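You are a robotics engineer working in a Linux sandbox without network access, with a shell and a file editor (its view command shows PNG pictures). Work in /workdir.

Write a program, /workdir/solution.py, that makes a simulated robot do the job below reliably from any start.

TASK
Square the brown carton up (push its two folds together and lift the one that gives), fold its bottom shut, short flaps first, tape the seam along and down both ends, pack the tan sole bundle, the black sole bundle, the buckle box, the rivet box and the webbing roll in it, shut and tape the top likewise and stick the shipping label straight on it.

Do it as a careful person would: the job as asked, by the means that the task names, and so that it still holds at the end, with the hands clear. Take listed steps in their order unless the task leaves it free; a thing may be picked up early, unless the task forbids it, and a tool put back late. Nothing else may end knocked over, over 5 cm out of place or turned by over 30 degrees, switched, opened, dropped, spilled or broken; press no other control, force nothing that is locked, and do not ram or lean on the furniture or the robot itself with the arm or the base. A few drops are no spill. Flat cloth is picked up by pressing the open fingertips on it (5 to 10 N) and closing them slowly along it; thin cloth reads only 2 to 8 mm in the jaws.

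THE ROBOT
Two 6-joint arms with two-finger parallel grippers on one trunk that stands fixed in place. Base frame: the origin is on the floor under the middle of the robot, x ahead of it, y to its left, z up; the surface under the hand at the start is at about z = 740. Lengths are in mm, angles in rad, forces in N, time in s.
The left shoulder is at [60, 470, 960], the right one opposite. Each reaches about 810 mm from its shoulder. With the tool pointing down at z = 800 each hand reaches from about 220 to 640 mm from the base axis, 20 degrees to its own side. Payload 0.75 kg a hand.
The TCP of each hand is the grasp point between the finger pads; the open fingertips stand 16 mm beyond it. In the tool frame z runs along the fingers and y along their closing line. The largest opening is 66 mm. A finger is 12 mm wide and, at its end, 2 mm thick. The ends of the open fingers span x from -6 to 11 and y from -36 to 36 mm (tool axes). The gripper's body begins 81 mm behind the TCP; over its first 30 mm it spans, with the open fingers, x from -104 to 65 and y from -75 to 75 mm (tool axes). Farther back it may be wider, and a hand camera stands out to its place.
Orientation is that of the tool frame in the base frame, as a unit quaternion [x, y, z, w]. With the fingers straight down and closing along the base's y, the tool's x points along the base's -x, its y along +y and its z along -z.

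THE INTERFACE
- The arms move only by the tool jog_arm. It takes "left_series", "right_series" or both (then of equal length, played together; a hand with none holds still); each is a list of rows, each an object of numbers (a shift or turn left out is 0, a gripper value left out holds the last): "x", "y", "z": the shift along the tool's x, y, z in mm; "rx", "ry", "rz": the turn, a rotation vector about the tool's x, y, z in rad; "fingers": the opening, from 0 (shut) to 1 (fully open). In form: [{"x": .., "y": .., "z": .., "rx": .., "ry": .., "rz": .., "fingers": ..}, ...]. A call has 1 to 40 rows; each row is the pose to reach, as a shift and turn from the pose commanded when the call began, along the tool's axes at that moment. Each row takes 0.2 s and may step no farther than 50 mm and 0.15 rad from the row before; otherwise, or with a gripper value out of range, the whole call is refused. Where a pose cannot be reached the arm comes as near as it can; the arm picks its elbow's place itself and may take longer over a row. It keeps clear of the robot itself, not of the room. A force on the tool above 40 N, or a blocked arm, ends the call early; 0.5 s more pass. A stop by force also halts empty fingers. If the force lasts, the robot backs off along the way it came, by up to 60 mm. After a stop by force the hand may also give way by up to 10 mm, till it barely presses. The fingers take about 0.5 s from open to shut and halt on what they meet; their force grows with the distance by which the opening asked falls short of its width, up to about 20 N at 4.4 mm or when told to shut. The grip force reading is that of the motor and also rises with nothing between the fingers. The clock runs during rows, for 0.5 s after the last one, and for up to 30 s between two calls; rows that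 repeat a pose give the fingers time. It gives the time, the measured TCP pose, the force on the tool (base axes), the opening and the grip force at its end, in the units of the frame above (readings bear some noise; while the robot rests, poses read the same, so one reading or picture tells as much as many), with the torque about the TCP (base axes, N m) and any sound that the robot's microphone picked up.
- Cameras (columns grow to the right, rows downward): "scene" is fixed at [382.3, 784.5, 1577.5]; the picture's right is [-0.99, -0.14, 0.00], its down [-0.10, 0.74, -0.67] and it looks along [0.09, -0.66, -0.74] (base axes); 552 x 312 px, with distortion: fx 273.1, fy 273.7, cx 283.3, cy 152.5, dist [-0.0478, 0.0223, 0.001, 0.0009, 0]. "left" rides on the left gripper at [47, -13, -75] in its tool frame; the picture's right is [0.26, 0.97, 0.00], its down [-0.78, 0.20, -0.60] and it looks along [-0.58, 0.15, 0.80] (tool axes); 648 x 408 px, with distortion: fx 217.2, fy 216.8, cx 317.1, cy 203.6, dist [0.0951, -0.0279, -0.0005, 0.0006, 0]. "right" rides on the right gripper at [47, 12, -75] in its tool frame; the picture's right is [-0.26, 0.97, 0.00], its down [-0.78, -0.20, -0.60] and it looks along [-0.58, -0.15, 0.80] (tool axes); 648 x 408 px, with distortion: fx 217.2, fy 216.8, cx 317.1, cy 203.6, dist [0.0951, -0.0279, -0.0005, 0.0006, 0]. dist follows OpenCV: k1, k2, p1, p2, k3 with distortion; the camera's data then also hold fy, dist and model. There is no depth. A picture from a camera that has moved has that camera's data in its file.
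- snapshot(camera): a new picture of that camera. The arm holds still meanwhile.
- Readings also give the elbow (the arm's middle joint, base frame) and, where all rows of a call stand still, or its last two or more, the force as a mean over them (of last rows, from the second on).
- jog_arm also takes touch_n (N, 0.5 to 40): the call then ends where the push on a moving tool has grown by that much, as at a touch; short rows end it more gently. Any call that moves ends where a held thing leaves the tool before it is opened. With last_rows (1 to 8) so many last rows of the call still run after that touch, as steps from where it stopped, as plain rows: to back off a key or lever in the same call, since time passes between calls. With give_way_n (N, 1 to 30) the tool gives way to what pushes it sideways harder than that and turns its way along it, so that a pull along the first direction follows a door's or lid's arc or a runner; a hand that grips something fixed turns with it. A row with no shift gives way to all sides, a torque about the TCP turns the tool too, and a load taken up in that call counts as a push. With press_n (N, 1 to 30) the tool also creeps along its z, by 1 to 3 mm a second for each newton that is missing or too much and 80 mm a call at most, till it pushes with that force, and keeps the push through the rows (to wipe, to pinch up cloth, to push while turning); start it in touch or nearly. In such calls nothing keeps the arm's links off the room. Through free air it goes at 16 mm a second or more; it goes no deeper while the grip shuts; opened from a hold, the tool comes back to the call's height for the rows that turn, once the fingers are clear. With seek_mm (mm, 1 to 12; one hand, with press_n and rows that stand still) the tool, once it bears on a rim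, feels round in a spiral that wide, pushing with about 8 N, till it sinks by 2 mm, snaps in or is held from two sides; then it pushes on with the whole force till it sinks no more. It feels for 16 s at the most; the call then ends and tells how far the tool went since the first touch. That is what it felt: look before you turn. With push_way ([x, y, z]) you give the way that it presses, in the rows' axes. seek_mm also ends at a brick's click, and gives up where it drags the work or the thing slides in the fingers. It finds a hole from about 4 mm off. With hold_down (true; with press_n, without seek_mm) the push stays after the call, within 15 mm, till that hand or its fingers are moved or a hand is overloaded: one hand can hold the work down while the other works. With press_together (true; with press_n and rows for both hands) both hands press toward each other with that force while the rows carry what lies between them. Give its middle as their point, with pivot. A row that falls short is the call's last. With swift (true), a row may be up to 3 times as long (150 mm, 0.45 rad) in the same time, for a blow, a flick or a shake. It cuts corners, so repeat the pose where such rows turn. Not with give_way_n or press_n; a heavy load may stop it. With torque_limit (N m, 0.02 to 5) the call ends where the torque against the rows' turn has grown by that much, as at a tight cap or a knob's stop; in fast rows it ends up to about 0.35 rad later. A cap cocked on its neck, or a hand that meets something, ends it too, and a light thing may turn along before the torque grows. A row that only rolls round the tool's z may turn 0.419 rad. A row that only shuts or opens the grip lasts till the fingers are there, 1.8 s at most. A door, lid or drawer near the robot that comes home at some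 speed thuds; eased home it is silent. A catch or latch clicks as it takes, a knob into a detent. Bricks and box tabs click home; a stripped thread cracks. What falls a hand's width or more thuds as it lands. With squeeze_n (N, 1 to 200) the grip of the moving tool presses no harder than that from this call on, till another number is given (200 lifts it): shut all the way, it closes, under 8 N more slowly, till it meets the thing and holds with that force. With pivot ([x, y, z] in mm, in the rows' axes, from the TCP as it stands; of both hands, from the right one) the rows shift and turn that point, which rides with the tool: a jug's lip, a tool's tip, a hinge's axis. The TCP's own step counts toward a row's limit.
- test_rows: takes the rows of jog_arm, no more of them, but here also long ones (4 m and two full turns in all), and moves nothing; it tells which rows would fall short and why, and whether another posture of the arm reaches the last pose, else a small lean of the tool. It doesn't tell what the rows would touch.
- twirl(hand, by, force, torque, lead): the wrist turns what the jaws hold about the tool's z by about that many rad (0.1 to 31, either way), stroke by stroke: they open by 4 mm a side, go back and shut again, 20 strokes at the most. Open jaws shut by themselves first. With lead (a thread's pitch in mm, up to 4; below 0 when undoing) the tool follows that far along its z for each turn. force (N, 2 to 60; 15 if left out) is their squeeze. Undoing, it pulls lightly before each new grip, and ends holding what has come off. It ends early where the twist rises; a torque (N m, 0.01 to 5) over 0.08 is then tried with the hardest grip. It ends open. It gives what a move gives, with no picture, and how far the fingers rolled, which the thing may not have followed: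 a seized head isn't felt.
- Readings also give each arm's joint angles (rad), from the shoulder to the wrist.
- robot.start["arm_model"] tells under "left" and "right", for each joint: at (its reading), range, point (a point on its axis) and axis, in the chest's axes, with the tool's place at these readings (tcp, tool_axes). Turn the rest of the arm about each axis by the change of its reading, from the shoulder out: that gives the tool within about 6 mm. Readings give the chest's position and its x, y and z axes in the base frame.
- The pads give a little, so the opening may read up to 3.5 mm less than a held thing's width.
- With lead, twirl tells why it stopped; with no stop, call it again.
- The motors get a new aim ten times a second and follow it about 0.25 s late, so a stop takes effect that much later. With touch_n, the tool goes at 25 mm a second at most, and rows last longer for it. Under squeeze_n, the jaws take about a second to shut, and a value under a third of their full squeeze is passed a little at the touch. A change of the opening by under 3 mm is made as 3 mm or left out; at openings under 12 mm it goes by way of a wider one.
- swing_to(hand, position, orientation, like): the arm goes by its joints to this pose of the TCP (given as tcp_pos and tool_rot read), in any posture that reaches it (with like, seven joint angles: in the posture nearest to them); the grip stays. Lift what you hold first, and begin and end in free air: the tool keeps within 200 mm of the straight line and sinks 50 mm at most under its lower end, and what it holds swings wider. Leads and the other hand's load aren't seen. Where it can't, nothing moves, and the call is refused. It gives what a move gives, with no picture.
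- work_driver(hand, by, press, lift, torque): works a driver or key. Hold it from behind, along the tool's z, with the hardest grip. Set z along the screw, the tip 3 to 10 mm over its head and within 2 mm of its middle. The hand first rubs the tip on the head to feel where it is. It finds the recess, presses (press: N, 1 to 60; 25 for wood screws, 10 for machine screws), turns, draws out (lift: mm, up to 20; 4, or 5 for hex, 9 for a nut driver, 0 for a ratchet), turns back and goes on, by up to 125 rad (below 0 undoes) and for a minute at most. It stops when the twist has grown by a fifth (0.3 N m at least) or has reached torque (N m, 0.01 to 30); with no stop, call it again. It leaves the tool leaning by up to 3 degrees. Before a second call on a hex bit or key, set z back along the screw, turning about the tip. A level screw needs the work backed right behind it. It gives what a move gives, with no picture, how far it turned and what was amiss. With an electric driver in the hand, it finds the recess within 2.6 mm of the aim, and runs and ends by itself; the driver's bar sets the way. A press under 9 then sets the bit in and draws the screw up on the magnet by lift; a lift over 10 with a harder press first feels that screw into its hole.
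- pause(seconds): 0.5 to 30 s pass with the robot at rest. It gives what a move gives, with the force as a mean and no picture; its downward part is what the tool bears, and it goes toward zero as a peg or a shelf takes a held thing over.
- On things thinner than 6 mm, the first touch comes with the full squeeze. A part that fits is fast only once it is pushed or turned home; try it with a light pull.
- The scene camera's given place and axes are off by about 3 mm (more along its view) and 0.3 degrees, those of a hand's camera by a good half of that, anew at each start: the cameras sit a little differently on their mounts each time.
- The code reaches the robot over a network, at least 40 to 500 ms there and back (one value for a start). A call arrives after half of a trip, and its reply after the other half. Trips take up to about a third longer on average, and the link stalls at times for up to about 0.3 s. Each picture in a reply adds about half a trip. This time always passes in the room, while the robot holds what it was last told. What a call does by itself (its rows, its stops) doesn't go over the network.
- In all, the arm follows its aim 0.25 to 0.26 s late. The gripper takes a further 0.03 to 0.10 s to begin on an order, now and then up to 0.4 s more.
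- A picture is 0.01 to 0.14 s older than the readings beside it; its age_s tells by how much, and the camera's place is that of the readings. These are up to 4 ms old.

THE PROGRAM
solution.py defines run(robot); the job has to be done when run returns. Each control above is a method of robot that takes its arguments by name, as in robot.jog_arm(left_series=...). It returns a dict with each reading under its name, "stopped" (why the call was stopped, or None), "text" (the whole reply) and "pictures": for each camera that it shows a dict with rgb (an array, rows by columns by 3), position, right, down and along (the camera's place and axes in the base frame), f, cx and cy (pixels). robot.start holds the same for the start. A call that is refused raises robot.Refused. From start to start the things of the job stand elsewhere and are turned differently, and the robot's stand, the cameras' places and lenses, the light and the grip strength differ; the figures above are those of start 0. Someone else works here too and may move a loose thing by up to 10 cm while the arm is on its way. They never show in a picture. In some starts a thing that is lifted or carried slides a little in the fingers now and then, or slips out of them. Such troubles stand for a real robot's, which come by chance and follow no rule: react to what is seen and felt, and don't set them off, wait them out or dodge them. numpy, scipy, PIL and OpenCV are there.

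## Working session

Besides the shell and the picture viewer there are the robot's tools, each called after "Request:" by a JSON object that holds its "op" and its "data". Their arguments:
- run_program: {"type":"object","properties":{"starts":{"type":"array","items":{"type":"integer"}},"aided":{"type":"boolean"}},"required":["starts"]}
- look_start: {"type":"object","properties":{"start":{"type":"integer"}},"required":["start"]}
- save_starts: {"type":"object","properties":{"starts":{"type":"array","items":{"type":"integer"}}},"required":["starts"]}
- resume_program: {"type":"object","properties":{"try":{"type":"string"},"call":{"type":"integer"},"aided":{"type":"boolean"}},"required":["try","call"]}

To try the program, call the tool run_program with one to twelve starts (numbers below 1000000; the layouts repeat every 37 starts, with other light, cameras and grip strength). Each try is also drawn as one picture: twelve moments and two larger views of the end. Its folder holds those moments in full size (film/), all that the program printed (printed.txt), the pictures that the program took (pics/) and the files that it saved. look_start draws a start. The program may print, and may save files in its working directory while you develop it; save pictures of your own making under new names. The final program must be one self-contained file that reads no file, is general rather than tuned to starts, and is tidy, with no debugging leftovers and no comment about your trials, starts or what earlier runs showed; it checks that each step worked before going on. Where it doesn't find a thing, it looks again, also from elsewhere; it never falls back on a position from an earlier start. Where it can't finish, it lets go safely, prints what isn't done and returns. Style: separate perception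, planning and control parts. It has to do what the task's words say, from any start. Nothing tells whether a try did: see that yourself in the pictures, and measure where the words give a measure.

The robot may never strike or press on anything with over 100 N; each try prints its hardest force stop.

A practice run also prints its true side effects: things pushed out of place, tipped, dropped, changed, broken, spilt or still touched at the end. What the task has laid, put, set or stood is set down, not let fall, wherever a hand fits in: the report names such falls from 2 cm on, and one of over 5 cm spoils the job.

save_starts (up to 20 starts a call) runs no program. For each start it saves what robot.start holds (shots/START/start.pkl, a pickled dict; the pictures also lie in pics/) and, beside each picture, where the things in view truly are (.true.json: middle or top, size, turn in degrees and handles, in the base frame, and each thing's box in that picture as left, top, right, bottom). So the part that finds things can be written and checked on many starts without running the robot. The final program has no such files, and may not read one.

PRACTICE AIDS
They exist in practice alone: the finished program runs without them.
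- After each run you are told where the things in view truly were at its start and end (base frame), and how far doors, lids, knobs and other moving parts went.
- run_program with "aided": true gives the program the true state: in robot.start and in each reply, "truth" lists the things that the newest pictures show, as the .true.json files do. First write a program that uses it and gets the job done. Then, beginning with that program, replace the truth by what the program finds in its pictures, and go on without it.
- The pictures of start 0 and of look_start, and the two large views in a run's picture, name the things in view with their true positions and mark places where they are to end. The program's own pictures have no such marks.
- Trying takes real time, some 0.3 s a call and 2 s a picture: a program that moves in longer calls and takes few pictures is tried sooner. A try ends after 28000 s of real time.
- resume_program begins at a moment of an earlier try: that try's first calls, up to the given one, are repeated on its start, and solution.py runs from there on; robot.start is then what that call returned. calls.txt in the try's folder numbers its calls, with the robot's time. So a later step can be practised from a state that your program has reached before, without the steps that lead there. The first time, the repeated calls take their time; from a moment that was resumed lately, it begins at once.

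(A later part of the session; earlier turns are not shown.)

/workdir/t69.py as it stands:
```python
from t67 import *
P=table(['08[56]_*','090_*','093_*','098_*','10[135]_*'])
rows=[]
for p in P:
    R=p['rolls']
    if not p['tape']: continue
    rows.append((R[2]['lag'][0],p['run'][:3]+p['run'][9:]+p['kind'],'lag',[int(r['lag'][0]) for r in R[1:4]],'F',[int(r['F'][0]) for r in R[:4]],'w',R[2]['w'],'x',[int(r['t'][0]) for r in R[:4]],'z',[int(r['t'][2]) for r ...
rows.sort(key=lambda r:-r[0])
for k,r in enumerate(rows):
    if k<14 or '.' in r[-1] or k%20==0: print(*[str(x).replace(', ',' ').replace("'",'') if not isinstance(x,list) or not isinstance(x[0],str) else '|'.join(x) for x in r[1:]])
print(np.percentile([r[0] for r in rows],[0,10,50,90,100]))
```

Request:
{"op": "run_program", "data": {"starts": [265,464,442,242,502], "aided": true}}

```text
start 265: the program ran to its end; ended at 1476 s after 790 calls; force stops 0; side effects: none; picture: runs/106_start265/film.png
truly, at the start (base frame, mm): tan sole bundle middle [393.0, -234.0, 768.0], turned -91.0 degrees; brown carton inside top [337.0, 33.0, 823.0], turned -21.0 degrees; black sole bundle middle [387.0, -324.0, 768.0], turned -91.0 degrees; buckle box middle [548.0, -236.0, 767.0], turned -98.0 degrees; rivet box middle [543.0, -314.0, 765.0], turned -98.0 degrees; webbing roll middle [523.0, -396.0, 761.0], turned -94.0 degrees; shipping label middle [494.0, 457.0, 824.0], turned -92.0 degrees; brown carton left wall middle [325.0, 86.0, 748.0], turned to 2.0 degrees (shut 90.0, open 0.0); brown carton left top flap middle [356.0, 167.0, 748.0], turned to 0.0 degrees (shut 90.0, open 0.0); brown carton front top flap middle [386.0, 160.0, 742.0], turned to 0.0 degrees (shut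 90.0, open 0.0); brown carton left bottom flap middle [294.0, 4.0, 748.0], turned to 0.0 degrees (shut 90.0, open 0.0); brown carton front bottom flap middle [320.0, -10.0, 742.0], turned to 0.0 degrees (shut 90.0, open 0.0); red tape gun middle [417.0, 310.0, 778.0], turned -2.0 degrees; sample board middle [453.0, -313.0, 744.0], turned -94.0 degrees; brown carton back wall middle [502.0, 18.0, 751.0], turned to 178.0 degrees (shut 90.0, open 0.0); brown carton back top flap middle [535.0, 103.0, 751.0], turned to 0.0 degrees (shut 90.0, open 0.0)
truly, at the end (base frame, mm): brown carton middle [447.0, -69.0, 792.0], turned -133.0 degrees; shipping label middle [355.0, 15.0, 845.0], turned -43.0 degrees; red tape gun middle [422.0, 308.0, 778.0], turned -1.0 degrees; tape and label board middle [426.0, 384.0, 744.0], turned -92.0 degrees; label feeder middle [520.0, 455.0, 786.0], turned -92.0 degrees; sample board middle [453.0, -313.0, 744.0], turned -94.0 degrees; brown carton right top flap middle [338.0, -65.0, 839.0], turned to 90.0 degrees (shut 90.0, open 0.0); brown carton right wall middle [310.0, -94.0, 792.0], turned to 90.0 degrees (shut 90.0, open 0.0); brown carton front top flap middle [417.0, -41.0, 843.0], turned to 90.3 degrees (shut 90.0, open 0.0); brown carton left top flap middle [436.0, 39.0, 839.0], turned to 90.0 degrees (shut 90.0, open 0.0); brown carton back top flap middle [357.0, 15.0, 843.0], turned to 90.2 degrees (shut 90.0, open 0.0); brown carton back wall middle [328.0, 43.0, 792.0], turned to 90.0 degrees (shut 90.0, open 0.0); brown carton left wall middle [464.0, 68.0, 792.0], turned to 90.0 degrees (shut 90.0, open 0.0)
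truly, parts that move: brown carton left wall turns from 90 (shut) to 0 (open) degrees: 2 at the start, 2 to 135 on the way, 90 at the end; brown carton left top flap turns from 90 (shut) to 0 (open) degrees: 0 at the start, 0 to 136.2 on the way, 90 at the end; brown carton front top flap turns from 90 (shut) to 0 (open) degrees: 0 at the start, -70.2 to 90.3 on the way, 90.3 at the end; brown carton left bottom flap turns from 90 (shut) to 0 (open) degrees: 0 at the start, 0 to 131.5 on the way, 89.7 at the end; brown carton front bottom flap turns from 90 (shut) to 0 (open) degrees: 0 at the start, -1 to 90.3 on the way, 90.1 at the end; brown carton back wall turns from 90 (shut) to 0 (open) degrees: 178 at the start, 45 to 178 on the way, 90 at the end; brown carton back top flap turns from 90 (shut) to 0 (open) degrees: 0 at the start, -77.4 to 90.3 on the way, 90.2 at the end; brown carton back bottom flap turns from 90 (shut) to 0 (open) degrees: 0 at the start, -5.4 to 90.3 on the way, 90 at the end
468 Trouble: a move was stopped: stopped in row 5 (right hand): the held thing left the tool; the commanded pose is now the measured one
788 finished

start 464: the program ran to its end; ended at 1432 s after 818 calls; force stops 0; side effects: none; picture: runs/106_start464/film.png
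truly, at the start (base frame, mm): brown carton middle [378.0, 48.0, 742.0], turned -87.0 degrees; tan sole bundle middle [359.0, -280.0, 768.0], turned -82.0 degrees; brown carton inside top [333.0, 46.0, 823.0], turned -87.0 degrees; black sole bundle middle [367.0, -370.0, 768.0], turned -82.0 degrees; buckle box middle [513.0, -259.0, 767.0], turned -89.0 degrees; rivet box middle [519.0, -337.0, 765.0], turned -89.0 degrees; webbing roll middle [511.0, -421.0, 761.0], turned -85.0 degrees; shipping label middle [503.0, 409.0, 824.0], turned -92.0 degrees; brown carton left bottom flap middle [288.0, 73.0, 748.0], turned to 0.0 degrees (shut 90.0, open 0.0); brown carton front bottom flap middle [286.0, 43.0, 742.0], turned to 0.0 degrees (shut 90.0, open 0.0); brown carton left wall middle [376.0, 79.0, 748.0], turned to 2.0 degrees (shut 90.0, open 0.0); sample board middle [430.0, -349.0, 744.0], turned -85.0 degrees; brown carton back bottom flap middle [296.0, -117.0, 751.0], turned to 0.0 degrees (shut 90.0, open 0.0); brown carton left top flap middle [463.0, 84.0, 748.0], turned to 0.0 degrees (shut 90.0, open 0.0); brown carton front top flap middle [469.0, 54.0, 742.0], turned to 0.0 degrees (shut 90.0, open 0.0); brown carton back wall middle [387.0, -111.0, 751.0], turned to 178.0 degrees (shut 90.0, open 0.0)
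truly, at the end (base frame, mm): brown carton middle [445.0, -69.0, 792.0], turned -121.0 degrees; shipping label middle [340.0, -9.0, 845.0], turned -31.0 degrees; sample board middle [430.0, -349.0, 744.0], turned -85.0 degrees; red tape gun middle [439.0, 262.0, 778.0], turned -2.0 degrees; tape and label board middle [436.0, 336.0, 744.0], turned -92.0 degrees; label feeder middle [529.0, 409.0, 786.0], turned -92.0 degrees; brown carton right top flap middle [338.0, -88.0, 839.0], turned to 90.0 degrees (shut 90.0, open 0.0); brown carton right wall middle [318.0, -123.0, 792.0], turned to 89.8 degrees (shut 90.0, open 0.0); brown carton front top flap middle [410.0, -48.0, 843.0], turned to 90.3 degrees (shut 90.0, open 0.0); brown carton left top flap middle [411.0, 34.0, 839.0], turned to 90.0 degrees (shut 90.0, open 0.0); brown carton left wall middle [432.0, 69.0, 792.0], turned to 89.8 degrees (shut 90.0, open 0.0); brown carton back top flap middle [340.0, -6.0, 843.0], turned to 90.2 degrees (shut 90.0, open 0.0)
truly, parts that move: brown carton left bottom flap turns from 90 (shut) to 0 (open) degrees: 0 at the start, 0 to 132.8 on the way, 89.7 at the end; brown carton front bottom flap turns from 90 (shut) to 0 (open) degrees: 0 at the start, -1.3 to 90.3 on the way, 90.1 at the end; brown carton left wall turns from 90 (shut) to 0 (open) degrees: 2 at the start, 2 to 135 on the way, 89.8 at the end; brown carton back bottom flap turns from 90 (shut) to 0 (open) degrees: 0 at the start, -5.5 to 90.3 on the way, 90 at the end; brown carton left top flap turns from 90 (shut) to 0 (open) degrees: 0 at the start, 0 to 136.2 on the way, 90 at the end; brown carton front top flap turns from 90 (shut) to 0 (open) degrees: 0 at the start, -74.8 to 90.3 on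 the way, 90.3 at the end; brown carton back wall turns from 90 (shut) to 0 (open) degrees: 178 at the start, 45 to 178 on the way, 90.2 at the end; brown carton back top flap turns from 90 (shut) to 0 (open) degrees: 0 at the start, -75.1 to 90.3 on the way, 90.2 at the end
552 Trouble: the right arm cannot reach [508. -54. 906.]
816 finished

start 442: the program ran to its end; ended at 1368 s after 753 calls; force stops 0; side effects: none; picture: runs/106_start442/film.png
truly, at the start (base frame, mm): tan sole bundle middle [405.0, -327.0, 768.0], turned -85.0 degrees; brown carton inside top [443.0, 19.0, 823.0], turned -96.0 degrees; black sole bundle middle [407.0, -417.0, 768.0], turned -85.0 degrees; buckle box middle [560.0, -315.0, 767.0], turned -92.0 degrees; rivet box middle [562.0, -393.0, 765.0], turned -92.0 degrees; webbing roll middle [549.0, -477.0, 761.0], turned -88.0 degrees; shipping label middle [525.0, 360.0, 824.0], turned -90.0 degrees; brown carton left bottom flap middle [403.0, 53.0, 748.0], turned to 0.0 degrees (shut 90.0, open 0.0); brown carton front bottom flap middle [396.0, 24.0, 742.0], turned to 0.0 degrees (shut 90.0, open 0.0); sample board middle [472.0, -401.0, 744.0], turned -88.0 degrees; brown carton left wall middle [490.0, 44.0, 748.0], turned to 2.0 degrees (shut 90.0, open 0.0); red tape gun middle [454.0, 210.0, 778.0], turned 0.0 degrees; brown carton right bottom flap middle [379.0, -166.0, 745.0], turned to -0.0 degrees (shut 90.0, open 0.0); brown carton right wall middle [466.0, -175.0, 745.0], turned to 2.0 degrees (shut 90.0, open 0.0); brown carton back bottom flap middle [379.0, -135.0, 751.0], turned to 0.0 degrees (shut 90.0, open 0.0); brown carton back wall middle [469.0, -145.0, 751.0], turned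 to 178.0 degrees (shut 90.0, open 0.0)
truly, at the end (base frame, mm): brown carton middle [448.0, -99.0, 792.0], turned -131.0 degrees; shipping label middle [355.0, -20.0, 845.0], turned -40.0 degrees; sample board middle [472.0, -401.0, 744.0], turned -88.0 degrees; tape and label board middle [460.0, 285.0, 744.0], turned -90.0 degrees; label feeder middle [551.0, 360.0, 786.0], turned -90.0 degrees; red tape gun middle [457.0, 213.0, 778.0], turned 1.0 degrees; brown carton right top flap middle [339.0, -100.0, 839.0], turned to 90.0 degrees (shut 90.0, open 0.0); brown carton right wall middle [313.0, -131.0, 792.0], turned to 89.8 degrees (shut 90.0, open 0.0); brown carton front top flap middle [417.0, -72.0, 843.0], turned to 90.3 degrees (shut 90.0, open 0.0); brown carton back top flap middle [354.0, -19.0, 843.0], turned to 90.2 degrees (shut 90.0, open 0.0); brown carton left top flap middle [432.0, 8.0, 839.0], turned to 90.0 degrees (shut 90.0, open 0.0)
truly, parts that move: brown carton left bottom flap turns from 90 (shut) to 0 (open) degrees: 0 at the start, -0.2 to 133.4 on the way, 89.7 at the end; brown carton front bottom flap turns from 90 (shut) to 0 (open) degrees: 0 at the start, -1.5 to 90.3 on the way, 90 at the end; brown carton left wall turns from 90 (shut) to 0 (open) degrees: 2 at the start, 2 to 135 on the way, 89.8 at the end; brown carton right bottom flap turns from 90 (shut) to 0 (open) degrees: -0 at the start, -0 to 139.8 on the way, 89.7 at the end; brown carton right wall turns from 90 (shut) to 0 (open) degrees: 2 at the start, 2 to 92.3 on the way, 89.8 at the end; brown carton back bottom flap turns from 90 (shut) to 0 (open) degrees: 0 at the start, -5.3 to 90.3 on the way, 90 at the end; brown carton back wall turns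 from 90 (shut) to 0 (open) degrees: 178 at the start, 45 to 178 on the way, 90.2 at the end; brown carton back top flap turns from 90 (shut) to 0 (open) degrees: 0 at the start, -78.2 to 90.3 on the way, 90.2 at the end
751 finished

start 242: the program ran to its end; ended at 1610 s after 749 calls; force stops 0; side effects: none; picture: runs/106_start242/film.png
truly, at the start (base frame, mm): brown carton middle [378.0, 48.0, 742.0], turned -87.0 degrees; tan sole bundle middle [359.0, -280.0, 768.0], turned -82.0 degrees; brown carton inside top [333.0, 46.0, 823.0], turned -87.0 degrees; black sole bundle middle [367.0, -370.0, 768.0], turned -82.0 degrees; buckle box middle [513.0, -259.0, 767.0], turned -89.0 degrees; rivet box middle [519.0, -337.0, 765.0], turned -89.0 degrees; webbing roll middle [511.0, -421.0, 761.0], turned -85.0 degrees; shipping label middle [503.0, 409.0, 824.0], turned -92.0 degrees; brown carton left wall middle [376.0, 79.0, 748.0], turned to 2.0 degrees (shut 90.0, open 0.0); brown carton left bottom flap middle [288.0, 73.0, 748.0], turned to 0.0 degrees (shut 90.0, open 0.0); brown carton front bottom flap middle [286.0, 43.0, 742.0], turned to 0.0 degrees (shut 90.0, open 0.0); brown carton left top flap middle [463.0, 84.0, 748.0], turned to 0.0 degrees (shut 90.0, open 0.0); brown carton front top flap middle [469.0, 54.0, 742.0], turned to 0.0 degrees (shut 90.0, open 0.0); red tape gun middle [427.0, 262.0, 778.0], turned -2.0 degrees; brown carton back bottom flap middle [296.0, -117.0, 751.0], turned to 0.0 degrees (shut 90.0, open 0.0); brown carton back wall middle [387.0, -111.0, 751.0], turned to 178.0 degrees (shut 90.0, open 0.0)
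truly, at the end (base frame, mm): brown carton middle [446.0, -72.0, 792.0], turned -128.0 degrees; shipping label middle [350.0, 1.0, 845.0], turned -38.0 degrees; red tape gun middle [438.0, 264.0, 778.0], turned -1.0 degrees; sample board middle [430.0, -349.0, 744.0], turned -85.0 degrees; tape and label board middle [436.0, 336.0, 744.0], turned -92.0 degrees; label feeder middle [529.0, 409.0, 786.0], turned -92.0 degrees; brown carton right top flap middle [338.0, -78.0, 839.0], turned to 90.0 degrees (shut 90.0, open 0.0); brown carton right wall middle [313.0, -110.0, 792.0], turned to 90.0 degrees (shut 90.0, open 0.0); brown carton front top flap middle [414.0, -47.0, 843.0], turned to 90.3 degrees (shut 90.0, open 0.0); brown carton left top flap middle [425.0, 34.0, 839.0], turned to 90.0 degrees (shut 90.0, open 0.0); brown carton left wall middle [449.0, 67.0, 792.0], turned to 90.0 degrees (shut 90.0, open 0.0); brown carton back top flap middle [349.0, 3.0, 843.0], turned to 90.2 degrees (shut 90.0, open 0.0); brown carton back wall middle [317.0, 28.0, 792.0], turned to 90.0 degrees (shut 90.0, open 0.0)
truly, parts that move: brown carton left wall turns from 90 (shut) to 0 (open) degrees: 2 at the start, 2 to 135 on the way, 90 at the end; brown carton left bottom flap turns from 90 (shut) to 0 (open) degrees: 0 at the start, 0 to 134.3 on the way, 89.7 at the end; brown carton front bottom flap turns from 90 (shut) to 0 (open) degrees: 0 at the start, -0.3 to 90.3 on the way, 90 at the end; brown carton left top flap turns from 90 (shut) to 0 (open) degrees: 0 at the start, 0 to 136 on the way, 90 at the end; brown carton front top flap turns from 90 (shut) to 0 (open) degrees: 0 at the start, -76 to 90.3 on the way, 90.3 at the end; brown carton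 back bottom flap turns from 90 (shut) to 0 (open) degrees: 0 at the start, -5.1 to 90.3 on the way, 90 at the end; brown carton back wall turns from 90 (shut) to 0 (open) degrees: 178 at the start, 45 to 178 on the way, 90 at the end; brown carton back top flap turns from 90 (shut) to 0 (open) degrees: 0 at the start, -78 to 90.3 on the way, 90.2 at the end
747 finished

start 502: the program ran to its end; ended at 1353 s after 719 calls; force stops 0; side effects: none; picture: runs/106_start502/film.png
truly, at the start (base frame, mm): tan sole bundle middle [424.0, -239.0, 768.0], turned -78.0 degrees; brown carton inside top [344.0, 131.0, 823.0], turned -94.0 degrees; black sole bundle middle [439.0, -328.0, 768.0], turned -78.0 degrees; buckle box middle [576.0, -206.0, 767.0], turned -85.0 degrees; rivet box middle [588.0, -283.0, 765.0], turned -85.0 degrees; webbing roll middle [587.0, -367.0, 761.0], turned -81.0 degrees; shipping label middle [526.0, 506.0, 824.0], turned -89.0 degrees; brown carton left bottom flap middle [304.0, 164.0, 748.0], turned to 0.0 degrees (shut 90.0, open 0.0); brown carton left wall middle [391.0, 158.0, 748.0], turned to 2.0 degrees (shut 90.0, open 0.0); brown carton front bottom flap middle [298.0, 134.0, 742.0], turned to 0.0 degrees (shut 90.0, open 0.0); brown carton left top flap middle [478.0, 151.0, 748.0], turned to 0.0 degrees (shut 90.0, open 0.0); brown carton back bottom flap middle [287.0, -26.0, 751.0], turned to 0.0 degrees (shut 90.0, open 0.0); brown carton front top flap middle [480.0, 121.0, 742.0], turned to 0.0 degrees (shut 90.0, open 0.0); brown carton back wall middle [378.0, -32.0, 751.0], turned to 178.0 degrees (shut 90.0, open 0.0); brown carton back top flap middle [469.0, -38.0, 751.0],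 turned to 0.0 degrees (shut 90.0, open 0.0); red tape gun middle [456.0, 355.0, 778.0], turned 1.0 degrees
truly, at the end (base frame, mm): brown carton middle [449.0, -65.0, 792.0], turned -122.0 degrees; shipping label middle [347.0, -2.0, 845.0], turned -33.0 degrees; red tape gun middle [467.0, 360.0, 778.0], turned 3.0 degrees; tape and label board middle [462.0, 430.0, 744.0], turned -89.0 degrees; sample board middle [500.0, -303.0, 744.0], turned -81.0 degrees; brown carton right top flap middle [341.0, -82.0, 839.0], turned to 90.0 degrees (shut 90.0, open 0.0); brown carton right wall middle [320.0, -116.0, 792.0], turned to 89.5 degrees (shut 90.0, open 0.0); label feeder middle [552.0, 506.0, 786.0], turned -89.0 degrees; brown carton front top flap middle [415.0, -43.0, 843.0], turned to 90.3 degrees (shut 90.0, open 0.0); brown carton left top flap middle [418.0, 38.0, 839.0], turned to 90.0 degrees (shut 90.0, open 0.0); brown carton left wall middle [439.0, 73.0, 792.0], turned to 89.5 degrees (shut 90.0, open 0.0); brown carton back top flap middle [344.0, 0.0, 843.0], turned to 90.2 degrees (shut 90.0, open 0.0)
truly, parts that move: brown carton left bottom flap turns from 90 (shut) to 0 (open) degrees: 0 at the start, 0 to 132.8 on the way, 89.7 at the end; brown carton left wall turns from 90 (shut) to 0 (open) degrees: 2 at the start, 2 to 135 on the way, 89.5 at the end; brown carton front bottom flap turns from 90 (shut) to 0 (open) degrees: 0 at the start, -1.3 to 90.3 on the way, 90 at the end; brown carton left top flap turns from 90 (shut) to 0 (open) degrees: 0 at the start, 0 to 134.9 on the way, 90 at the end; brown carton back bottom flap turns from 90 (shut) to 0 (open) degrees: 0 at the start, -5.1 to 90.3 on the way, 90 at the end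; brown carton front top flap turns from 90 (shut) to 0 (open) degrees: 0 at the start, -77.5 to 90.3 on the way, 90.3 at the end; brown carton back wall turns from 90 (shut) to 0 (open) degrees: 178 at the start, 45 to 178 on the way, 90.5 at the end; brown carton back top flap turns from 90 (shut) to 0 (open) degrees: 0 at the start, -77.1 to 90.3 on the way, 90.2 at the end
717 finished
```

```bash
cd /workdir; cp keep/final_102.py solution.py; sed -i "s/'10\[135\]_\*'/'106_*'/; s/\['08\[56\]_\*','090_\*','093_\*','098_\*',/[/; s/k<14/k<24/" t69.py; python3 t69.py | cut -c1-200; python3 t65.py '106_*' | cut -c1-220; grep -h "Trouble\|trouble" runs/106_*/log.txt | cut -c1-200
```

```text
106502L lag [20 23 25] F [-7 -10 -5 0] w 24.4 x [-124 -126 -124 -117] z [-40 -44 -18 12] y [-5 -3] |r|r|r||| ###
106242L lag [22 22 23] F [-6 -10 -4 0] w 24.1 x [-126 -127 -127 -112] z [-42 -45 -24 15] y [1 2] |r|r||||r ###
106265L lag [20 22 25] F [-6 -9 -4 3] w 24.1 x [-128 -126 -126 -118] z [-41 -45 -21 10] y [0 0] ||r||r|| ###
106464U lag [22 22 25] F [-6 -8 -5 -3] w 24.0 x [-125 -124 -126 -126] z [-45 -47 -26 -2] y [2 2] |r|r||||r ###
106265U lag [21 21 22] F [-7 -8 -6 -2] w 24.1 x [-129 -126 -125 -122] z [-41 -44 -20 6] y [0 1] ||r|r|||r ###
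106464L lag [22 21 22] F [-6 -6 -5 1] w 24.0 x [-127 -125 -126 -124] z [-43 -46 -22 3] y [-7 -3] |r|r||||r ###
106242U lag [20 20 23] F [-6 -7 -5 -2] w 23.8 x [-126 -124 -126 -125] z [-42 -46 -22 2] y [0 0] |r|r||r|| ###
106442L lag [21 20 32] F [-6 -10 -3 6] w 24.1 x [-127 -126 -126 -88] z [-39 -42 -21 17] y [3 5] |r|r|r|||r ###
106502U lag [19 20 21] F [-6 -8 -5 -3] w 23.8 x [-124 -125 -126 -125] z [-50 -53 -28 -7] y [-7 -2] |r|Sr||||r ###
106442U lag [20 19 22] F [-6 -6 -5 -2] w 23.8 x [-126 -125 -125 -124] z [-41 -44 -21 3] y [-2 -4] |r|r||||r ###
[19.  19.9 21.  22.1 23. ]
10 passes; dh [-1.  -0.9 -0.6 -0.5 -0.4 -0.2 -0.2]
106_start265 292 L d 4 1 h-1.0 ############### start [0, 1, 0, 1] lag 20.0 F -3.0 true [-126.0, -3.0, -45.0] end y 2.0 [0, 1, 1, 0]
106_start265 697 U d 0 4 h-0.8 ############### start [0, 1, 1, 0] lag 21.0 F -1.0 true [-126.0, -2.0, -44.0] end y -0.0 [0, 1, 2, 1]
```

```bash
cd /workdir && cat runs/106_start464/printed.txt | cut -c1-200 | head -40; grep -n "^ *5[2-6][0-9] " runs/106_start464/log.txt | cut -c1-210 | head -60
```

```text
552 Trouble: the right arm cannot reach [508. -54. 906.]
816 finished
229: 520  844s 16.6m    grip r tip[ 512 -421  759] lag[-2  0 -2] F[-1 -1  1] w52
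230: 521  845s 16.6m    INHAND webbing roll [ 1. -0. -3.] tilt 0 w 52.5
231: 521  845s 16.6m   done U 381,-43 h89.2 sh90 f-41 l-0 b-40 r1
232: 521  845s 16.6m > put_in
233: 527  853s 16.8m    share right 0.97 
234: 527  853s 16.8m    share scene 1.00 U 381,-43 h89.3 sh90 f-41 l-0 b-40 r1
235: 532  859s 16.9m    MOVED webbing roll [ 0.  0. -6.] [403.0, -41.0, 792.0] -85.0 0
236: 532  859s 16.9m    grip r tip[401 -42 793] lag[-1 -1 -3] F[-2 -2  1] w66
237: 533  861s 16.9m   done U 381,-43 h89.3 sh90 f-41 l-0 b-40 r1
238: 534  861s 16.9m    in webbing roll True ([403.0, -41.0, 792.0], 0)
239: 534  861s 16.9m == 11 shutting the top
240: 539  869s 17.0m   SEEN U 383,-43 h89.7 sh90 f-41 l-6 b-40 r-6 (0.79) TRUE U 381,-43 h89.2 sh90 f-41 l-0 b-40 r1
241: 539  869s 17.0m > bend (20, -15)
242: 548  886s 17.3m    share left 0.98 
243: 548  886s 17.3m    share right 0.94 
244: 548  886s 17.3m    share scene 0.89 U 381,-43 h89.2 sh90 f-41 l-0 b-40 r1
245: 551  893s 17.4m    held U 382,-42 h91.8 sh90 f20 l-0 b22 r1 l tip[346 -46 906] lag[ 1  1 -3] F[-5  6  0] w54 r tip[420 -46 903] lag[ 0 -7 -6] F[ 8  3 -1] w54
246: 552  895s 17.5m TROUBLE the right arm cannot reach [508. -54. 906.] ['fold_shut', 'bend', 'move', 'play', 'postures']
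247: 552  895s 17.5m > recover
248: 554  898s 17.5m    grip r tip[459 -56 889] lag[ 3 -4  0] F[1 0 0] w66
249: 556  900s 17.5m    grip l tip[308 -37 887] lag[-1 -2 -2] F[ 2 -6 -1] w66
250: 557  901s 17.6m   done U 382,-42 h91.8 sh90 f5 l-0 b5 r1
251: 562  912s 17.7m   SEEN U 383,-43 h92.1 sh90 f3 l-2 b6 r2 (0.81) TRUE U 382,-42 h91.9 sh90 f5 l-0 b5 r1
252: 562  912s 17.7m > bend (20, -15)
```

```bash
cd /workdir && python3 endviews.py v/x.png runs/106_start265 runs/106_start464 runs/106_start442 runs/106_start242 runs/106_start502; cat endviews.py | head -30
```

```text
"""endviews.py OUT RUN... : last left/right inspection pictures of each run, cropped round the carton"""
import sys,glob,json,cv2,numpy as np,os
def crop(f,P,half=170,size=320):
    m=json.load(open(f[:-4]+'.json')); im=cv2.imread(f)
    d=np.array(P)-m['position']; z=d@np.array(m['along']); u=m['cx']+m['f']*(d@np.array(m['right']))/z; v=m['cy']+m['f']*(d@np.array(m['down']))/z
    r=half*m['f']/z; s=size/(2*r)
    return cv2.warpAffine(im,np.float32([[s,0,size/2-s*u],[0,s,size*0.4-s*v]]),(size,int(size*0.8)),flags=cv2.INTER_CUBIC)
def centre(f):
    im=cv2.imread(f); hsv=cv2.cvtColor(im,cv2.COLOR_BGR2HSV)
    m=((hsv[...,0]>6)&(hsv[...,0]<24)&(hsv[...,1]>60)&(hsv[...,2]>35)).astype(np.uint8)
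    m=cv2.morphologyEx(m,cv2.MORPH_CLOSE,np.ones((5,5),np.uint8)); m=cv2.morphologyEx(m,cv2.MORPH_OPEN,np.ones((7,7),np.uint8))
    n,l,st,c=cv2.connectedComponentsWithStats(m); k=1+np.argmax(st[1:,4]); x,y,w,h=st[k,:4]
    s=min(300/w,240/h); u,v=x+w/2,y+h/2
    return cv2.warpAffine(im,np.float32([[s,0,160-s*u],[0,s,128-s*v]]),(320,256),flags=cv2.INTER_CUBIC)
if __name__=='__main__':
    ims=[]
    for run in sys.argv[2:]:
        for cam in ('left','right'):
            f=sorted(glob.glob(f'runs/{run}/pics/*_{cam}.png'),key=lambda p:int(os.path.basename(p).split('_')[0]))[-1]
            im=centre(f); cv2.putText(im,run[-3:]+' '+cam,(3,14),0,.5,(0,255,255),1); ims.append(im)
    cols=4; H,W=ims[0].shape[:2]; M=np.zeros(((len(ims)+cols-1)//cols*H,cols*W,3),np.uint8)
    for k,i in enumerate(ims): M[k//cols*H:k//cols*H+H,k%cols*W:k%cols*W+W]=i
    cv2.imwrite(sys.argv[1],M)Traceback (most recent call last):
  File "/workdir/endviews.py", line 19, in <module>
    f=sorted(glob.glob(f'runs/{run}/pics/*_{cam}.png'),key=lambda p:int(os.path.basename(p).split('_')[0]))[-1]
      ~~~~~~~~~~~~~~~~~~~~~~~~~~~~~~~~~~~~~~~~~~~~~~~~~~~~~~~~~~~~~~~~~~~~~~~~~~~~~~~~~~~~~~~~~~~~~~~~~~~~~^^^^
IndexError: list index out of range
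```

```bash
cd /workdir && python3 endviews.py v/x.png 106_start265 106_start464 106_start442 106_start242 106_start502; sed -n 1,410p src/job.py
```

```text
# ======================================================================
# Looking
# ======================================================================

SURVEY = [(380, 400, 1060, 0, 0, 0), (400, 110, 950, 20, -90, -30), (500, 110, 890, 20, -30, -30), (400, 110, 890, 0, -120, 90),
          (350, 230, 890, 40, 0, 0), (500, 350, 950, 40, -30, 120), (350, 350, 890, 40, -150, 30)]
FROM_ABOVE = [(330, 80, 180), (260, 70, 90), (330, 72, 0), (400, 75, 270)]
FROM_THE_SIDES = [{'left': (380, 35, 85), 'right': (380, 30, 110)}, dict.fromkeys(SIDE, (450, 60, 130))]


def look_from(rig, side, target, distance, elevation, azimuth):
    arm = rig.arms[side]
    obstacles = rig.bench.obstacles() + rig.arms[OTHER[side]].boxes()
    rig.travel(side, lookout(side, target, distance, elevation, azimuth, obstacles, arm.load), None if arm.holds else 66)


def survey(rig):
    """Calibrate the arms and cameras on what lies on the table, and note where it lies."""
    views = []
    for left, right in zip(range(7), (0, 4, 5, 6, 1, 2, 3)):
        rig.move(leaning('left', *SURVEY[left]), leaning('right', *SURVEY[right]), free=True, fingers=66)
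        views += [rig.look(camera) for camera in ('left', 'right', 'scene')[:2 if left % 3 else 3]]
    rig.eyes.find_rolls(views)
    rig.calibrate(views, search_table(views), (24, 18, 12, 8, 5, 3))
    found = rig.calibrate(views, search_table(views), (12, 8, 5, 3))
    rig.bench = Bench(found)
    for side, board in rig.bench.boards.items():
        steep = []
        for way, ahead in zip(FROM_ABOVE, (0, 70)):
            look_from(rig, side, board[:3, 3] + (ahead, 0, 50), *way)
            steep.append(rig.look(side))
        found.update(search_things(steep, BELONGS[side], rig.bench, board[:3, 3]))
        views += steep
    found['flat'] = right_way_round(views, found['flat'])
    rig.bench = Bench(rig.calibrate(views, found, (8, 5, 3, 3)))
    for name in BELONGS['left'] + BELONGS['right']:
        if name not in rig.bench.places:
            look_for(rig, name)


def look_for(rig, name):
    """Search for a thing from above its board, and then from above the table between the boards."""
    bench = rig.bench
    side = 'left' if name in BELONGS['left'] else 'right'
    board, between_boards = bench.boards[side][:3, 3], vec(bench.carton.x, bench.carton.y + 170 * SIDE[side], TABLE_Z)
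    for middle, way in [(middle, way) for way in FROM_ABOVE for middle in (board, between_boards)]:
        with suppress(Trouble):
            look_from(rig, side, middle + vec(0, 0, 50), *way)
            found = search_things([rig.look(side)], [name], bench, middle)
            if found:
                return bench.places.update(found)
    raise Trouble(f'the {name} is not to be seen')


def home_in(rig, side, name, choose_grip, opening):
    """Bring a hand down to just above a thing, watching that thing on the way; returns the chosen cant and grip."""
    bench = rig.bench
    for heights in ((105, 45), (105, 45), (105, 65), (105,)):
        if name not in bench.places:
            look_for(rig, name)
        aimed, taking = bench.places[name], choose_grip()
        expect(taking is not None, f'the hand has no room to take the {name}')
        grip = taking[0] @ taking[1]
        rig.travel(side, shift(z=105) @ aimed @ grip, opening)
        for height in heights:
            rig.go(side, shift(z=height) @ bench.places[name] @ grip, speed=100, free=True)
            seen = refine([rig.look(side)], name, bench.places.pop(name))
            if seen is None:
                break
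            bench.places[name] = bench.grounded(name, seen)
            if np.linalg.norm((seen - aimed)[:3, 3]) > 15:
                break
        else:
            return taking
    raise Trouble(f'the {name} does not stay where it was seen')


def carton_views(rig, *sides):
    """Pictures from some hands and the fixed camera, with what the hands hold blanked."""
    held = [place(arm.pose, box) for arm in rig.arms.values() for box in arm.load]
    return [rig.look(camera).without(held) for camera in (*sides, 'scene')]


def inspect(rig):
    """Look at the carton from three sides, unless that was the last thing done; notes and returns how it stands."""
    bench = rig.bench
    if bench.seen_at == rig.reply['t']:
        return bench.carton
    for ways in FROM_THE_SIDES:
        for side, way in ways.items():
            look_from(rig, side, bench.carton.middle, *way)
        views = carton_views(rig, *SIDE)
        for expected in dict.fromkeys((bench.carton, bench.last_seen)):
            carton, agreement = find_carton([view.without(bench.things(*bench.packed)) for view in views], expected)
            if agreement > 0.58:
                bench.carton = bench.last_seen = carton
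                bench.views, bench.seen_at = views, rig.reply['t']
                return carton
    raise Trouble('the carton is not to be made out')


def confirm(rig, *sides):
    """Make sure from close by that the carton is still where it was seen."""
    for view in carton_views(rig, *sides):
        expect(card_share(view.without(rig.bench.things()), rig.bench.carton) > 0.6, 'the carton has moved')


# ======================================================================
# Handling
# ======================================================================

NO_PUSH = dict.fromkeys(SIDE, (0, 0, 0))


def make_way(rig, side, T):
    """Take a hand away if it is near where the other one is to go."""
    if gap(np.concatenate([hand_points(T, 66), hand_points(T @ shift(z=-55), 66)]), rig.arms[side].boxes()) < 30:
        rig.travel(side, home(side))


def approach(rig, poses, width):
    """Bring both hands, one after the other, to poses in free air beside the carton."""
    make_way(rig, 'right', poses['left'])
    for side in SIDE:
        rig.travel(side, poses[side], width)
    rig.settle(*SIDE)
    confirm(rig, *SIDE)


def pinch(rig, side, T, opening=30.0):
    """Go to a flap and shut the fingers on it."""
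    rig.travel(side, T @ shift(z=-52), opening)
    rig.settle(side)
    confirm(rig, side)
    rig.go(side, T, speed=80, free=True)
    rig.grip(**{side: 0})
    expect(1.2 < rig.arms[side].width < 6, f'the {side} hand has missed the flap')


def release(rig, *sides, opening=18.0, back=50.0):
    """Open the fingers and draw them back."""
    rig.set_down = {}
    rig.grip(**dict.fromkeys(sides, opening))
    rig.move(**{side: rig.arms[side].goal @ shift(z=-back) for side in sides}, speed=100, push=NO_PUSH)


def shift_flat(rig, goal, force=6.0):
    """Take the flat carton between the hands by two opposite edges and slide it to another place."""
    bench = rig.bench
    way, lifted = sliding_way(bench, goal)
    holds = ((-90, 25), (90, -25)) if lifted else [(turn, along) for turn in (0, -90, 90, 180) for along in (0, -35, 35, -75, -110)]
    shares = [{side: [(side, *hold, lean) for lean in (0, 20, -20, 35, -35)] for side in SIDE} for hold in holds]
    hands = choose_both(shares, lambda option: [edge_hook(option[0], stage, *option[1:]) for stage in way],
                        [bench.obstacles('carton')] * len(way), dict.fromkeys(SIDE, 66), 10, 'shift the carton')

    def both(stages, off=0.0, up=0.0):
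        return {side: [shift(z=up) @ edge_hook(side, stage, *hands[side][1:], off) for stage in stages] for side in SIDE}

    def pushes(stage):
        return {side: place(rz(stage.yaw + hands[side][1]), (0, -SIDE[side] * force, 0)) for side in SIDE}

    def at(stage, off, up):
        return {side: poses[0] for side, poses in both([stage], off, up).items()}

    approach(rig, at(way[0], 10, 40), 66)
    rig.move(**at(way[0], 10, 16), speed=80, free=True)
    rig.rehearse(at(way[0], 12, 3), at(way[0], 5, 0))
    rig.move(**at(way[0], -1, 0), speed=15)
    rig.move(**at(way[0], -1, 0), push=pushes(way[0]))
    for stage in way:
        bench.carton, rig.set_down = stage, at(stage, -1, 0)
        rig.move(**at(stage, -1, 48 * lifted), speed=60, push=pushes(stage))
        expect(np.linalg.norm(rig.arms['left'].lag + rig.arms['right'].lag) < 24, 'the flat carton has caught on something')
    rig.set_down = {}
    rig.move(**at(goal, -1, 0), speed=30)
    rig.move(**at(goal, 7, 0), speed=40, push=NO_PUSH)
    rig.move(**at(goal, 8, 40))


def open_tube(rig):
    """Push the two folds together, lift the right one, and bend the tube far past square so that it stays open."""
    tube, left, right = rig.bench.carton, rig.arms['left'], rig.arms['right']
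    slide, shear = np.clip((tube.y + 170) / 138, 0.5, 1), max(tube.shear, 2)
    C = tube.frame @ shift(y=slide * WIDTH * (1 - cos(shear)))

    def hooks(back_off, up=0.0):
        return {side: shift(z=up) @ T for side, T in zip(SIDE, opening_stage(C, shear, heights, slide, back_off))}

    def span():
        return np.linalg.norm(place(left.pose, (0, 33, TIP)) - place(right.pose, (0, -33, TIP)))

    def follow(angles, forces, speed, rows=2):
        for angle, force in zip(angles, forces):
            if angle >= shear:
                L, R, way = opening_stage(C, angle, heights, slide)
                rig.move(L, R, speed=speed, rows=rows, push={'left': -force * way * (1, 1, 0), 'right': force * way})

    wide = np.clip(hook_room(rig.bench, tube), 7, 13)
    for heights in ((2, 8.5), (1.5, 10), (1, 7), (3, 8.5)):
        approach(rig, hooks(wide, 40), 66)
        rig.move(**hooks(wide, 16), speed=80, free=True)
        rig.rehearse(hooks(wide, 3), hooks(5))
        rig.move(**hooks(-1.5), speed=12)
        follow((shear,), (8,), 10, rows=5)
        before = span()
        if abs(before - np.hypot(LENGTH + WIDTH * cos(shear), WIDTH * sin(shear))) < 8:
            follow((4, 6, 10, 13, 16, 23, 30), (12, 16, 18, 18, 17, 16, 15), 40)
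            if shear > 15 or before - 25 < span() < before - 3:
                break
            follow((16, 10, shear), (12, 10, 4), 40)
        rig.move(**{side: [hooks(5)[side], hooks(wide, 40)[side]] for side in SIDE}, speed=40, push=NO_PUSH)
    else:
        raise Trouble('neither fold gives')
    follow((45, 60, 72, 82), (15, 14, 12, 10), 60)
    C = C @ shift(y=9 - slide * WIDTH * (1 - cos(82)))
    lean = choose('right', range(0, 31, 6), lambda lean: [notch(C, angle, lean) for angle in (96, 115, 134)], [], 66,
                  what='bend the tube')

    def lean_on(angle, down, across, **other_hand):
        pushes = {'right': place(rz(tube.yaw), (0, across, -down)), **dict.fromkeys(other_hand, (0, 0, 0))}
        rig.move(right=notch(C, angle, lean), **other_hand, speed=50, rows=3, push=pushes)

    lean_on(88, 20, 7)
    lean_on(96, 20, 6, left=shift(*place(rz(tube.yaw), (0, 12, 4))) @ left.goal @ shift(z=-25))
    rig.bench.carton = Tube(*C[:2, 3], tube.yaw, 96)
    rig.travel('left', home('left'))
    rig.bench.carton = rig.bench.carton.changed(shear=56)
    for stage in ((106, 16, 4), (118, 12, 3), (134, 11, 2)):
        lean_on(*stage)
    rig.wait(5)
    for stage in ((115, 8, 1), (95, 6, 1), (75, 4, 1), (60, 2, 0), (48, 0, 0)):
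        lean_on(*stage)
    rig.go('right', [shift(y=-10, z=up) @ right.goal for up in (15, 90)], free=True)


def stand_carton(rig, spot):
    """Take the empty carton by a long flap and stand it where another one stands; a lying tube opens further as it hangs."""
    bench, carton = rig.bench, rig.bench.carton
    lying = isinstance(carton, Tube)
    hanging = carton.changed(shear=max(carton.shear, 80)) if lying else carton
    goal = spot.changed(carton.flaps, shear=hanging.shear)

    def way(option):
        name, grip, swerve = option
        about = shift(*place(inv(hanging.crease(name)), hanging.middle))
        start, end = (stage.crease(name) @ about for stage in (carton, goal))
        high = shift(z=930 - start[2, 3] if lying else 15) @ start, shift(z=45 if lying else 15) @ end
        stages = [turned(between(*high, share, 0), swerve * sin(180 * share)) for share in np.linspace(0, 1, 16 if lying else 4)]
        return [on_flap(carton, name, ry(-9 * lying) @ grip)] + [T @ inv(about) @ ry(carton.flaps[name]) @ grip
                                                                 for T in stages + [shift(z=8) @ end, shift(z=-2) @ end]]

    def checked(option):
        poses = way(option)
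        return [poses[0] @ shift(z=-52), *poses, poses[-1] @ shift(z=-50)]

    def grips(side):
        return [(name, grip, SIDE[side] * (tilt - 15) * lying) for tilt in (25, 35, 15, 45, 55) for name in (('back',) if lying else LONG)
                for along in ((45, 15, -15, -45) if lying else (0,)) for grip in flap_grips(carton, name, side, along * SIDE[side], 44, (tilt,))]

    obstacles = [bench.obstacles()] * 2 + [bench.obstacles('carton')] * 19
    side, option = choose_hand({side: grips(side) for side in ('right', 'left')}, checked, obstacles, 54, 'take the carton')
    poses = way(option)
    rig.travel(OTHER[side], home(OTHER[side]))
    pinch(rig, side, poses[0], 54 if lying else 40)
    rig.set_down = {side: poses[1::-1]}
    rig.go(side, poses[1:-2], speed=120, free=True)
    rig.set_down, bench.carton = {side: poses[-2:]}, goal
    expect(rig.arms[side].width > 1.2, 'the carton has slipped from the fingers')
    rig.go(side, poses[-2], speed=50)
    rig.go(side, poses[-1], speed=25)
    release(rig, side, opening=30)


def bend(rig, angles, rest, force, alongs=(0,), width=0.0):
    """Push the long flaps, one with each hand, to some angles in turn; they are expected to come to rest at `rest`."""
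    carton = rig.bench.carton
    strokes = list(zip([carton.flaps] + [dict.fromkeys(LONG, angle) for angle in angles], angles))

    def stroke(start, end, shares):
        way = np.sign(end - start['front'])
        return [(carton.changed({name: start[name] + k * (end - start[name]) for name in LONG}), way) for k in shares]

    def pose(stage, option, off=0.0):
        (bent, way), (name, along, pointing) = stage, option
        along += place(inv(carton.crease(name)), carton.middle)[1]
        return pressing(bent, name, bent.flaps[name], pointing, way, along, off=off, width=width)

    def both(stages, off=0.0):
        return {side: [pose(stage, hands[side], off)[0] for stage in stages] for side in SIDE}

    checked = [stage for start, end in strokes for stage in stroke(start, end, (0, 0.5, 1))]
    shares = [{side: [(name, along, T) for T in (astride() if width else pointings((15, 30, 45)))] for side, name in zip(SIDE, order)}
              for along in alongs for order in (LONG, LONG[::-1])]
    hands = choose_both(shares, lambda option: [pose(stage, option, 14)[0] for stage in checked],
                        [rig.bench.obstacles('carton') + bent.solids() for bent, _ in checked],
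                        dict.fromkeys(SIDE, width), what='bend the flaps')
    approach(rig, {side: pose(checked[0], hands[side], 14)[0] for side in SIDE}, width)
    for start, end in strokes:
        stages = stroke(start, end, np.linspace(0, 1, 5))
        rig.move(**both(stages[:1]), speed=40, push=NO_PUSH)
        rig.move(**both(stages[1:]), speed=60, push={side: force * pose(stages[-1], hands[side])[1] for side in SIDE})
        rig.wait(2.5)
    rig.bench.carton = carton.changed(dict.fromkeys(LONG, rest))
    back = [(bent, stages[0][1]) for bent, _ in stroke(dict.fromkeys(LONG, end), rest, (0.5, 1))]
    rig.move(**both(back, 10), speed=90, push=NO_PUSH)


def fold_short_flap(rig, name):
    """Bend a short flap well in while the other hand steadies the carton by its front flap."""
    bench, carton, holder = rig.bench, rig.bench.carton, OTHER[name]
    grip = choose(holder, [on_flap(carton, 'front', G) for G in flap_grips(carton, 'front', holder, 60, 50, (35, 50))],
                  lambda T: [T @ shift(z=-55), T], bench.obstacles(), 30, what='hold the front flap')
    near, start = towards_end(carton, name, 'front'), carton.flaps[name]
    strokes = [(np.maximum(angles, start), force) for angles, force in (((start, 15, 30), 4), ((50, 70), 6), ((90, 110, 128), 10))]

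    def pose(option, angle, off=0.0):
        """While the push is still sideways it is given high up and close to the front wall, or it would shear the tube."""
        tilt, roll = option
        pointing = rx(roll) @ ry(SIDE[name] * tilt) @ tool((0, 0, 0), (0, 0, -1), (0, -1, 0))
        along, radius = np.interp(angle, (50, 100), (56, 32)), np.interp(angle, (50, 90), (64, 52))
        return pressing(carton, name, angle, pointing, 1, near * along, radius, off)

    pointing = choose(name, [(tilt, roll) for tilt in (15, 30, 45) for roll in (18, 12)],
                      lambda option: [pose(option, angle)[0] for angles, _ in strokes for angle in angles],
                      bench.obstacles(name) + hand_boxes(grip, 0), 0, what='fold its short flap')
    make_way(rig, name, grip)
    pinch(rig, holder, grip)
    rig.travel(name, pose(pointing, start, 20)[0], 0)
    rig.settle(name)
    for angles, force in strokes:
        rig.go(name, [pose(pointing, angle)[0] for angle in angles], speed=60, push={name: force * pose(pointing, angles[-1])[1]})
    rig.wait(2.5)
    rig.go(name, [pose(pointing, angle, off)[0] for angle, off in ((105, 0), (80, 0), (70, 15))], speed=90, push=NO_PUSH)
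    release(rig, holder)
    bench.carton = carton.changed({name: 73.0}, shear=88.0)


def fold_long_flaps(rig, goal):
    """Hold the short flaps down, fold the long ones over them, and take the carton by them to another place."""
    bench, carton = rig.bench, rig.bench.carton
    way = [carried(carton, goal, share) for share in np.linspace(0, 1, 7)[1:]]
    first, grips, wedging = plan_long_flaps(bench, way)
    second, angles = OTHER[first], {side: grips[side][1] for side in SIDE}

    def rolled(side, angle=None, stage=carton, lift=0.0):
        return shift(z=lift) @ on_flap(stage, LONG_FLAP[side], grips[side][0], angle)

    def roll(side, start, end, stage=carton):
        rig.go(side, [rolled(side, angle, stage) for angle in np.linspace(start, end, int(abs(end - start) / 15) + 2)[1:]], speed=60)

    make_way(rig, second, rolled(first))
    pinch(rig, first, rolled(first))
    over = min(45, angles[first])
    if wedging:
        rig.travel(second, wedge(carton, *wedging, 60), 56)
        rig.go(second, wedge(carton, *wedging, 32), free=True)
        rig.settle(second)
        rig.go(second, wedge(carton, *wedging, -18), speed=40)
        roll(first, carton.flaps[LONG_FLAP[first]], over)
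        rig.go(second, wedge(carton, *wedging, 70), speed=100, fingers=40)
    roll(first, over, angles[first])
    bench.carton = carton.changed({LONG_FLAP[first]: angles[first], 'left': 85, 'right': 85})
    pinch(rig, second, rolled(second), 44)
    roll(second, carton.flaps[LONG_FLAP[second]], angles[second])
    rig.set_down = {side: rolled(side, angles[side]) for side in SIDE}
    rig.move(**{side: rolled(side, angles[side], lift=10) for side in SIDE}, speed=40,
             push=dict.fromkeys(SIDE, (0, 0, 0.5 if carton.legs else 3.0)))
    rig.move(**{side: [rolled(side, angles[side], stage, 10) for stage in way] for side in SIDE}, speed=100)
    rig.set_down, bench.carton = {}, goal.changed({'front': 37, 'back': 37, 'left': 85, 'right': 85})
    rig.move(**{side: rolled(side, angles[side], goal) for side in SIDE}, speed=40, push=NO_PUSH)
    halfway = max(40, angles[second])
    roll(second, angles[second], halfway, goal)
    for side, angle in ((first, angles[first]), (second, halfway)):
        furthest, letting_go = grips[side][2:]
        roll(side, angle, furthest, goal)
        rig.wait(2)
        roll(side, furthest, letting_go, goal)
        release(rig, side, opening=22, back=40)


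def flip(rig, goals, force=8.0):
    """Take the carton between the hands by two opposite corners, roll it half a turn and stand it on its taped bottom."""
    bench, carton = rig.bench, rig.bench.carton
    plans = []
    for goal in goals:
        plans.append((goal, *plan_flip(bench, carton, goal)))
        if plans[-1][-1] > 0.35:
            break
    goal, stages, hands, comfort = max(plans, key=lambda plan: plan[-1])
    expect(comfort > 0, 'the hands have no room to turn the carton over')
    start, end = stages[0][0], stages[-1][0]

    def both(stages, off=0.0):
        return {side: [flipping(carton, stage, hands[side], off) for stage in stages] for side in SIDE}

    def pushes(stage):
        return {side: -SIDE[side] * force * stage[0][:3, 0] + vec(0, 0, 0.6) for side in SIDE}

    approach(rig, {side: poses[0] for side, poses in both(stages[:1], 30).items()}, 66)
    rig.move(**both(stages[:1]), speed=40)
    rig.move(**both(stages[:1]), push=pushes(stages[0]))
    expect(abs((rig.arms['left'].lag - rig.arms['right'].lag) @ start[:3, 0]) < 18, 'the hands have missed the corners')
    for k in (2, 4, 6, 8):
        rig.set_down = both(stages[k - 1::-1] if k < 6 else stages[k - 1:])
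        bench.carton = carton if k < 6 else goal
        rig.move(**both(stages[k - 1:k + 1]), speed=100, push=pushes(stages[k]))
    rig.set_down = both(stages[-1:])
    rig.move(**both([(shift(z=12) @ end, 180)]), speed=80)
```

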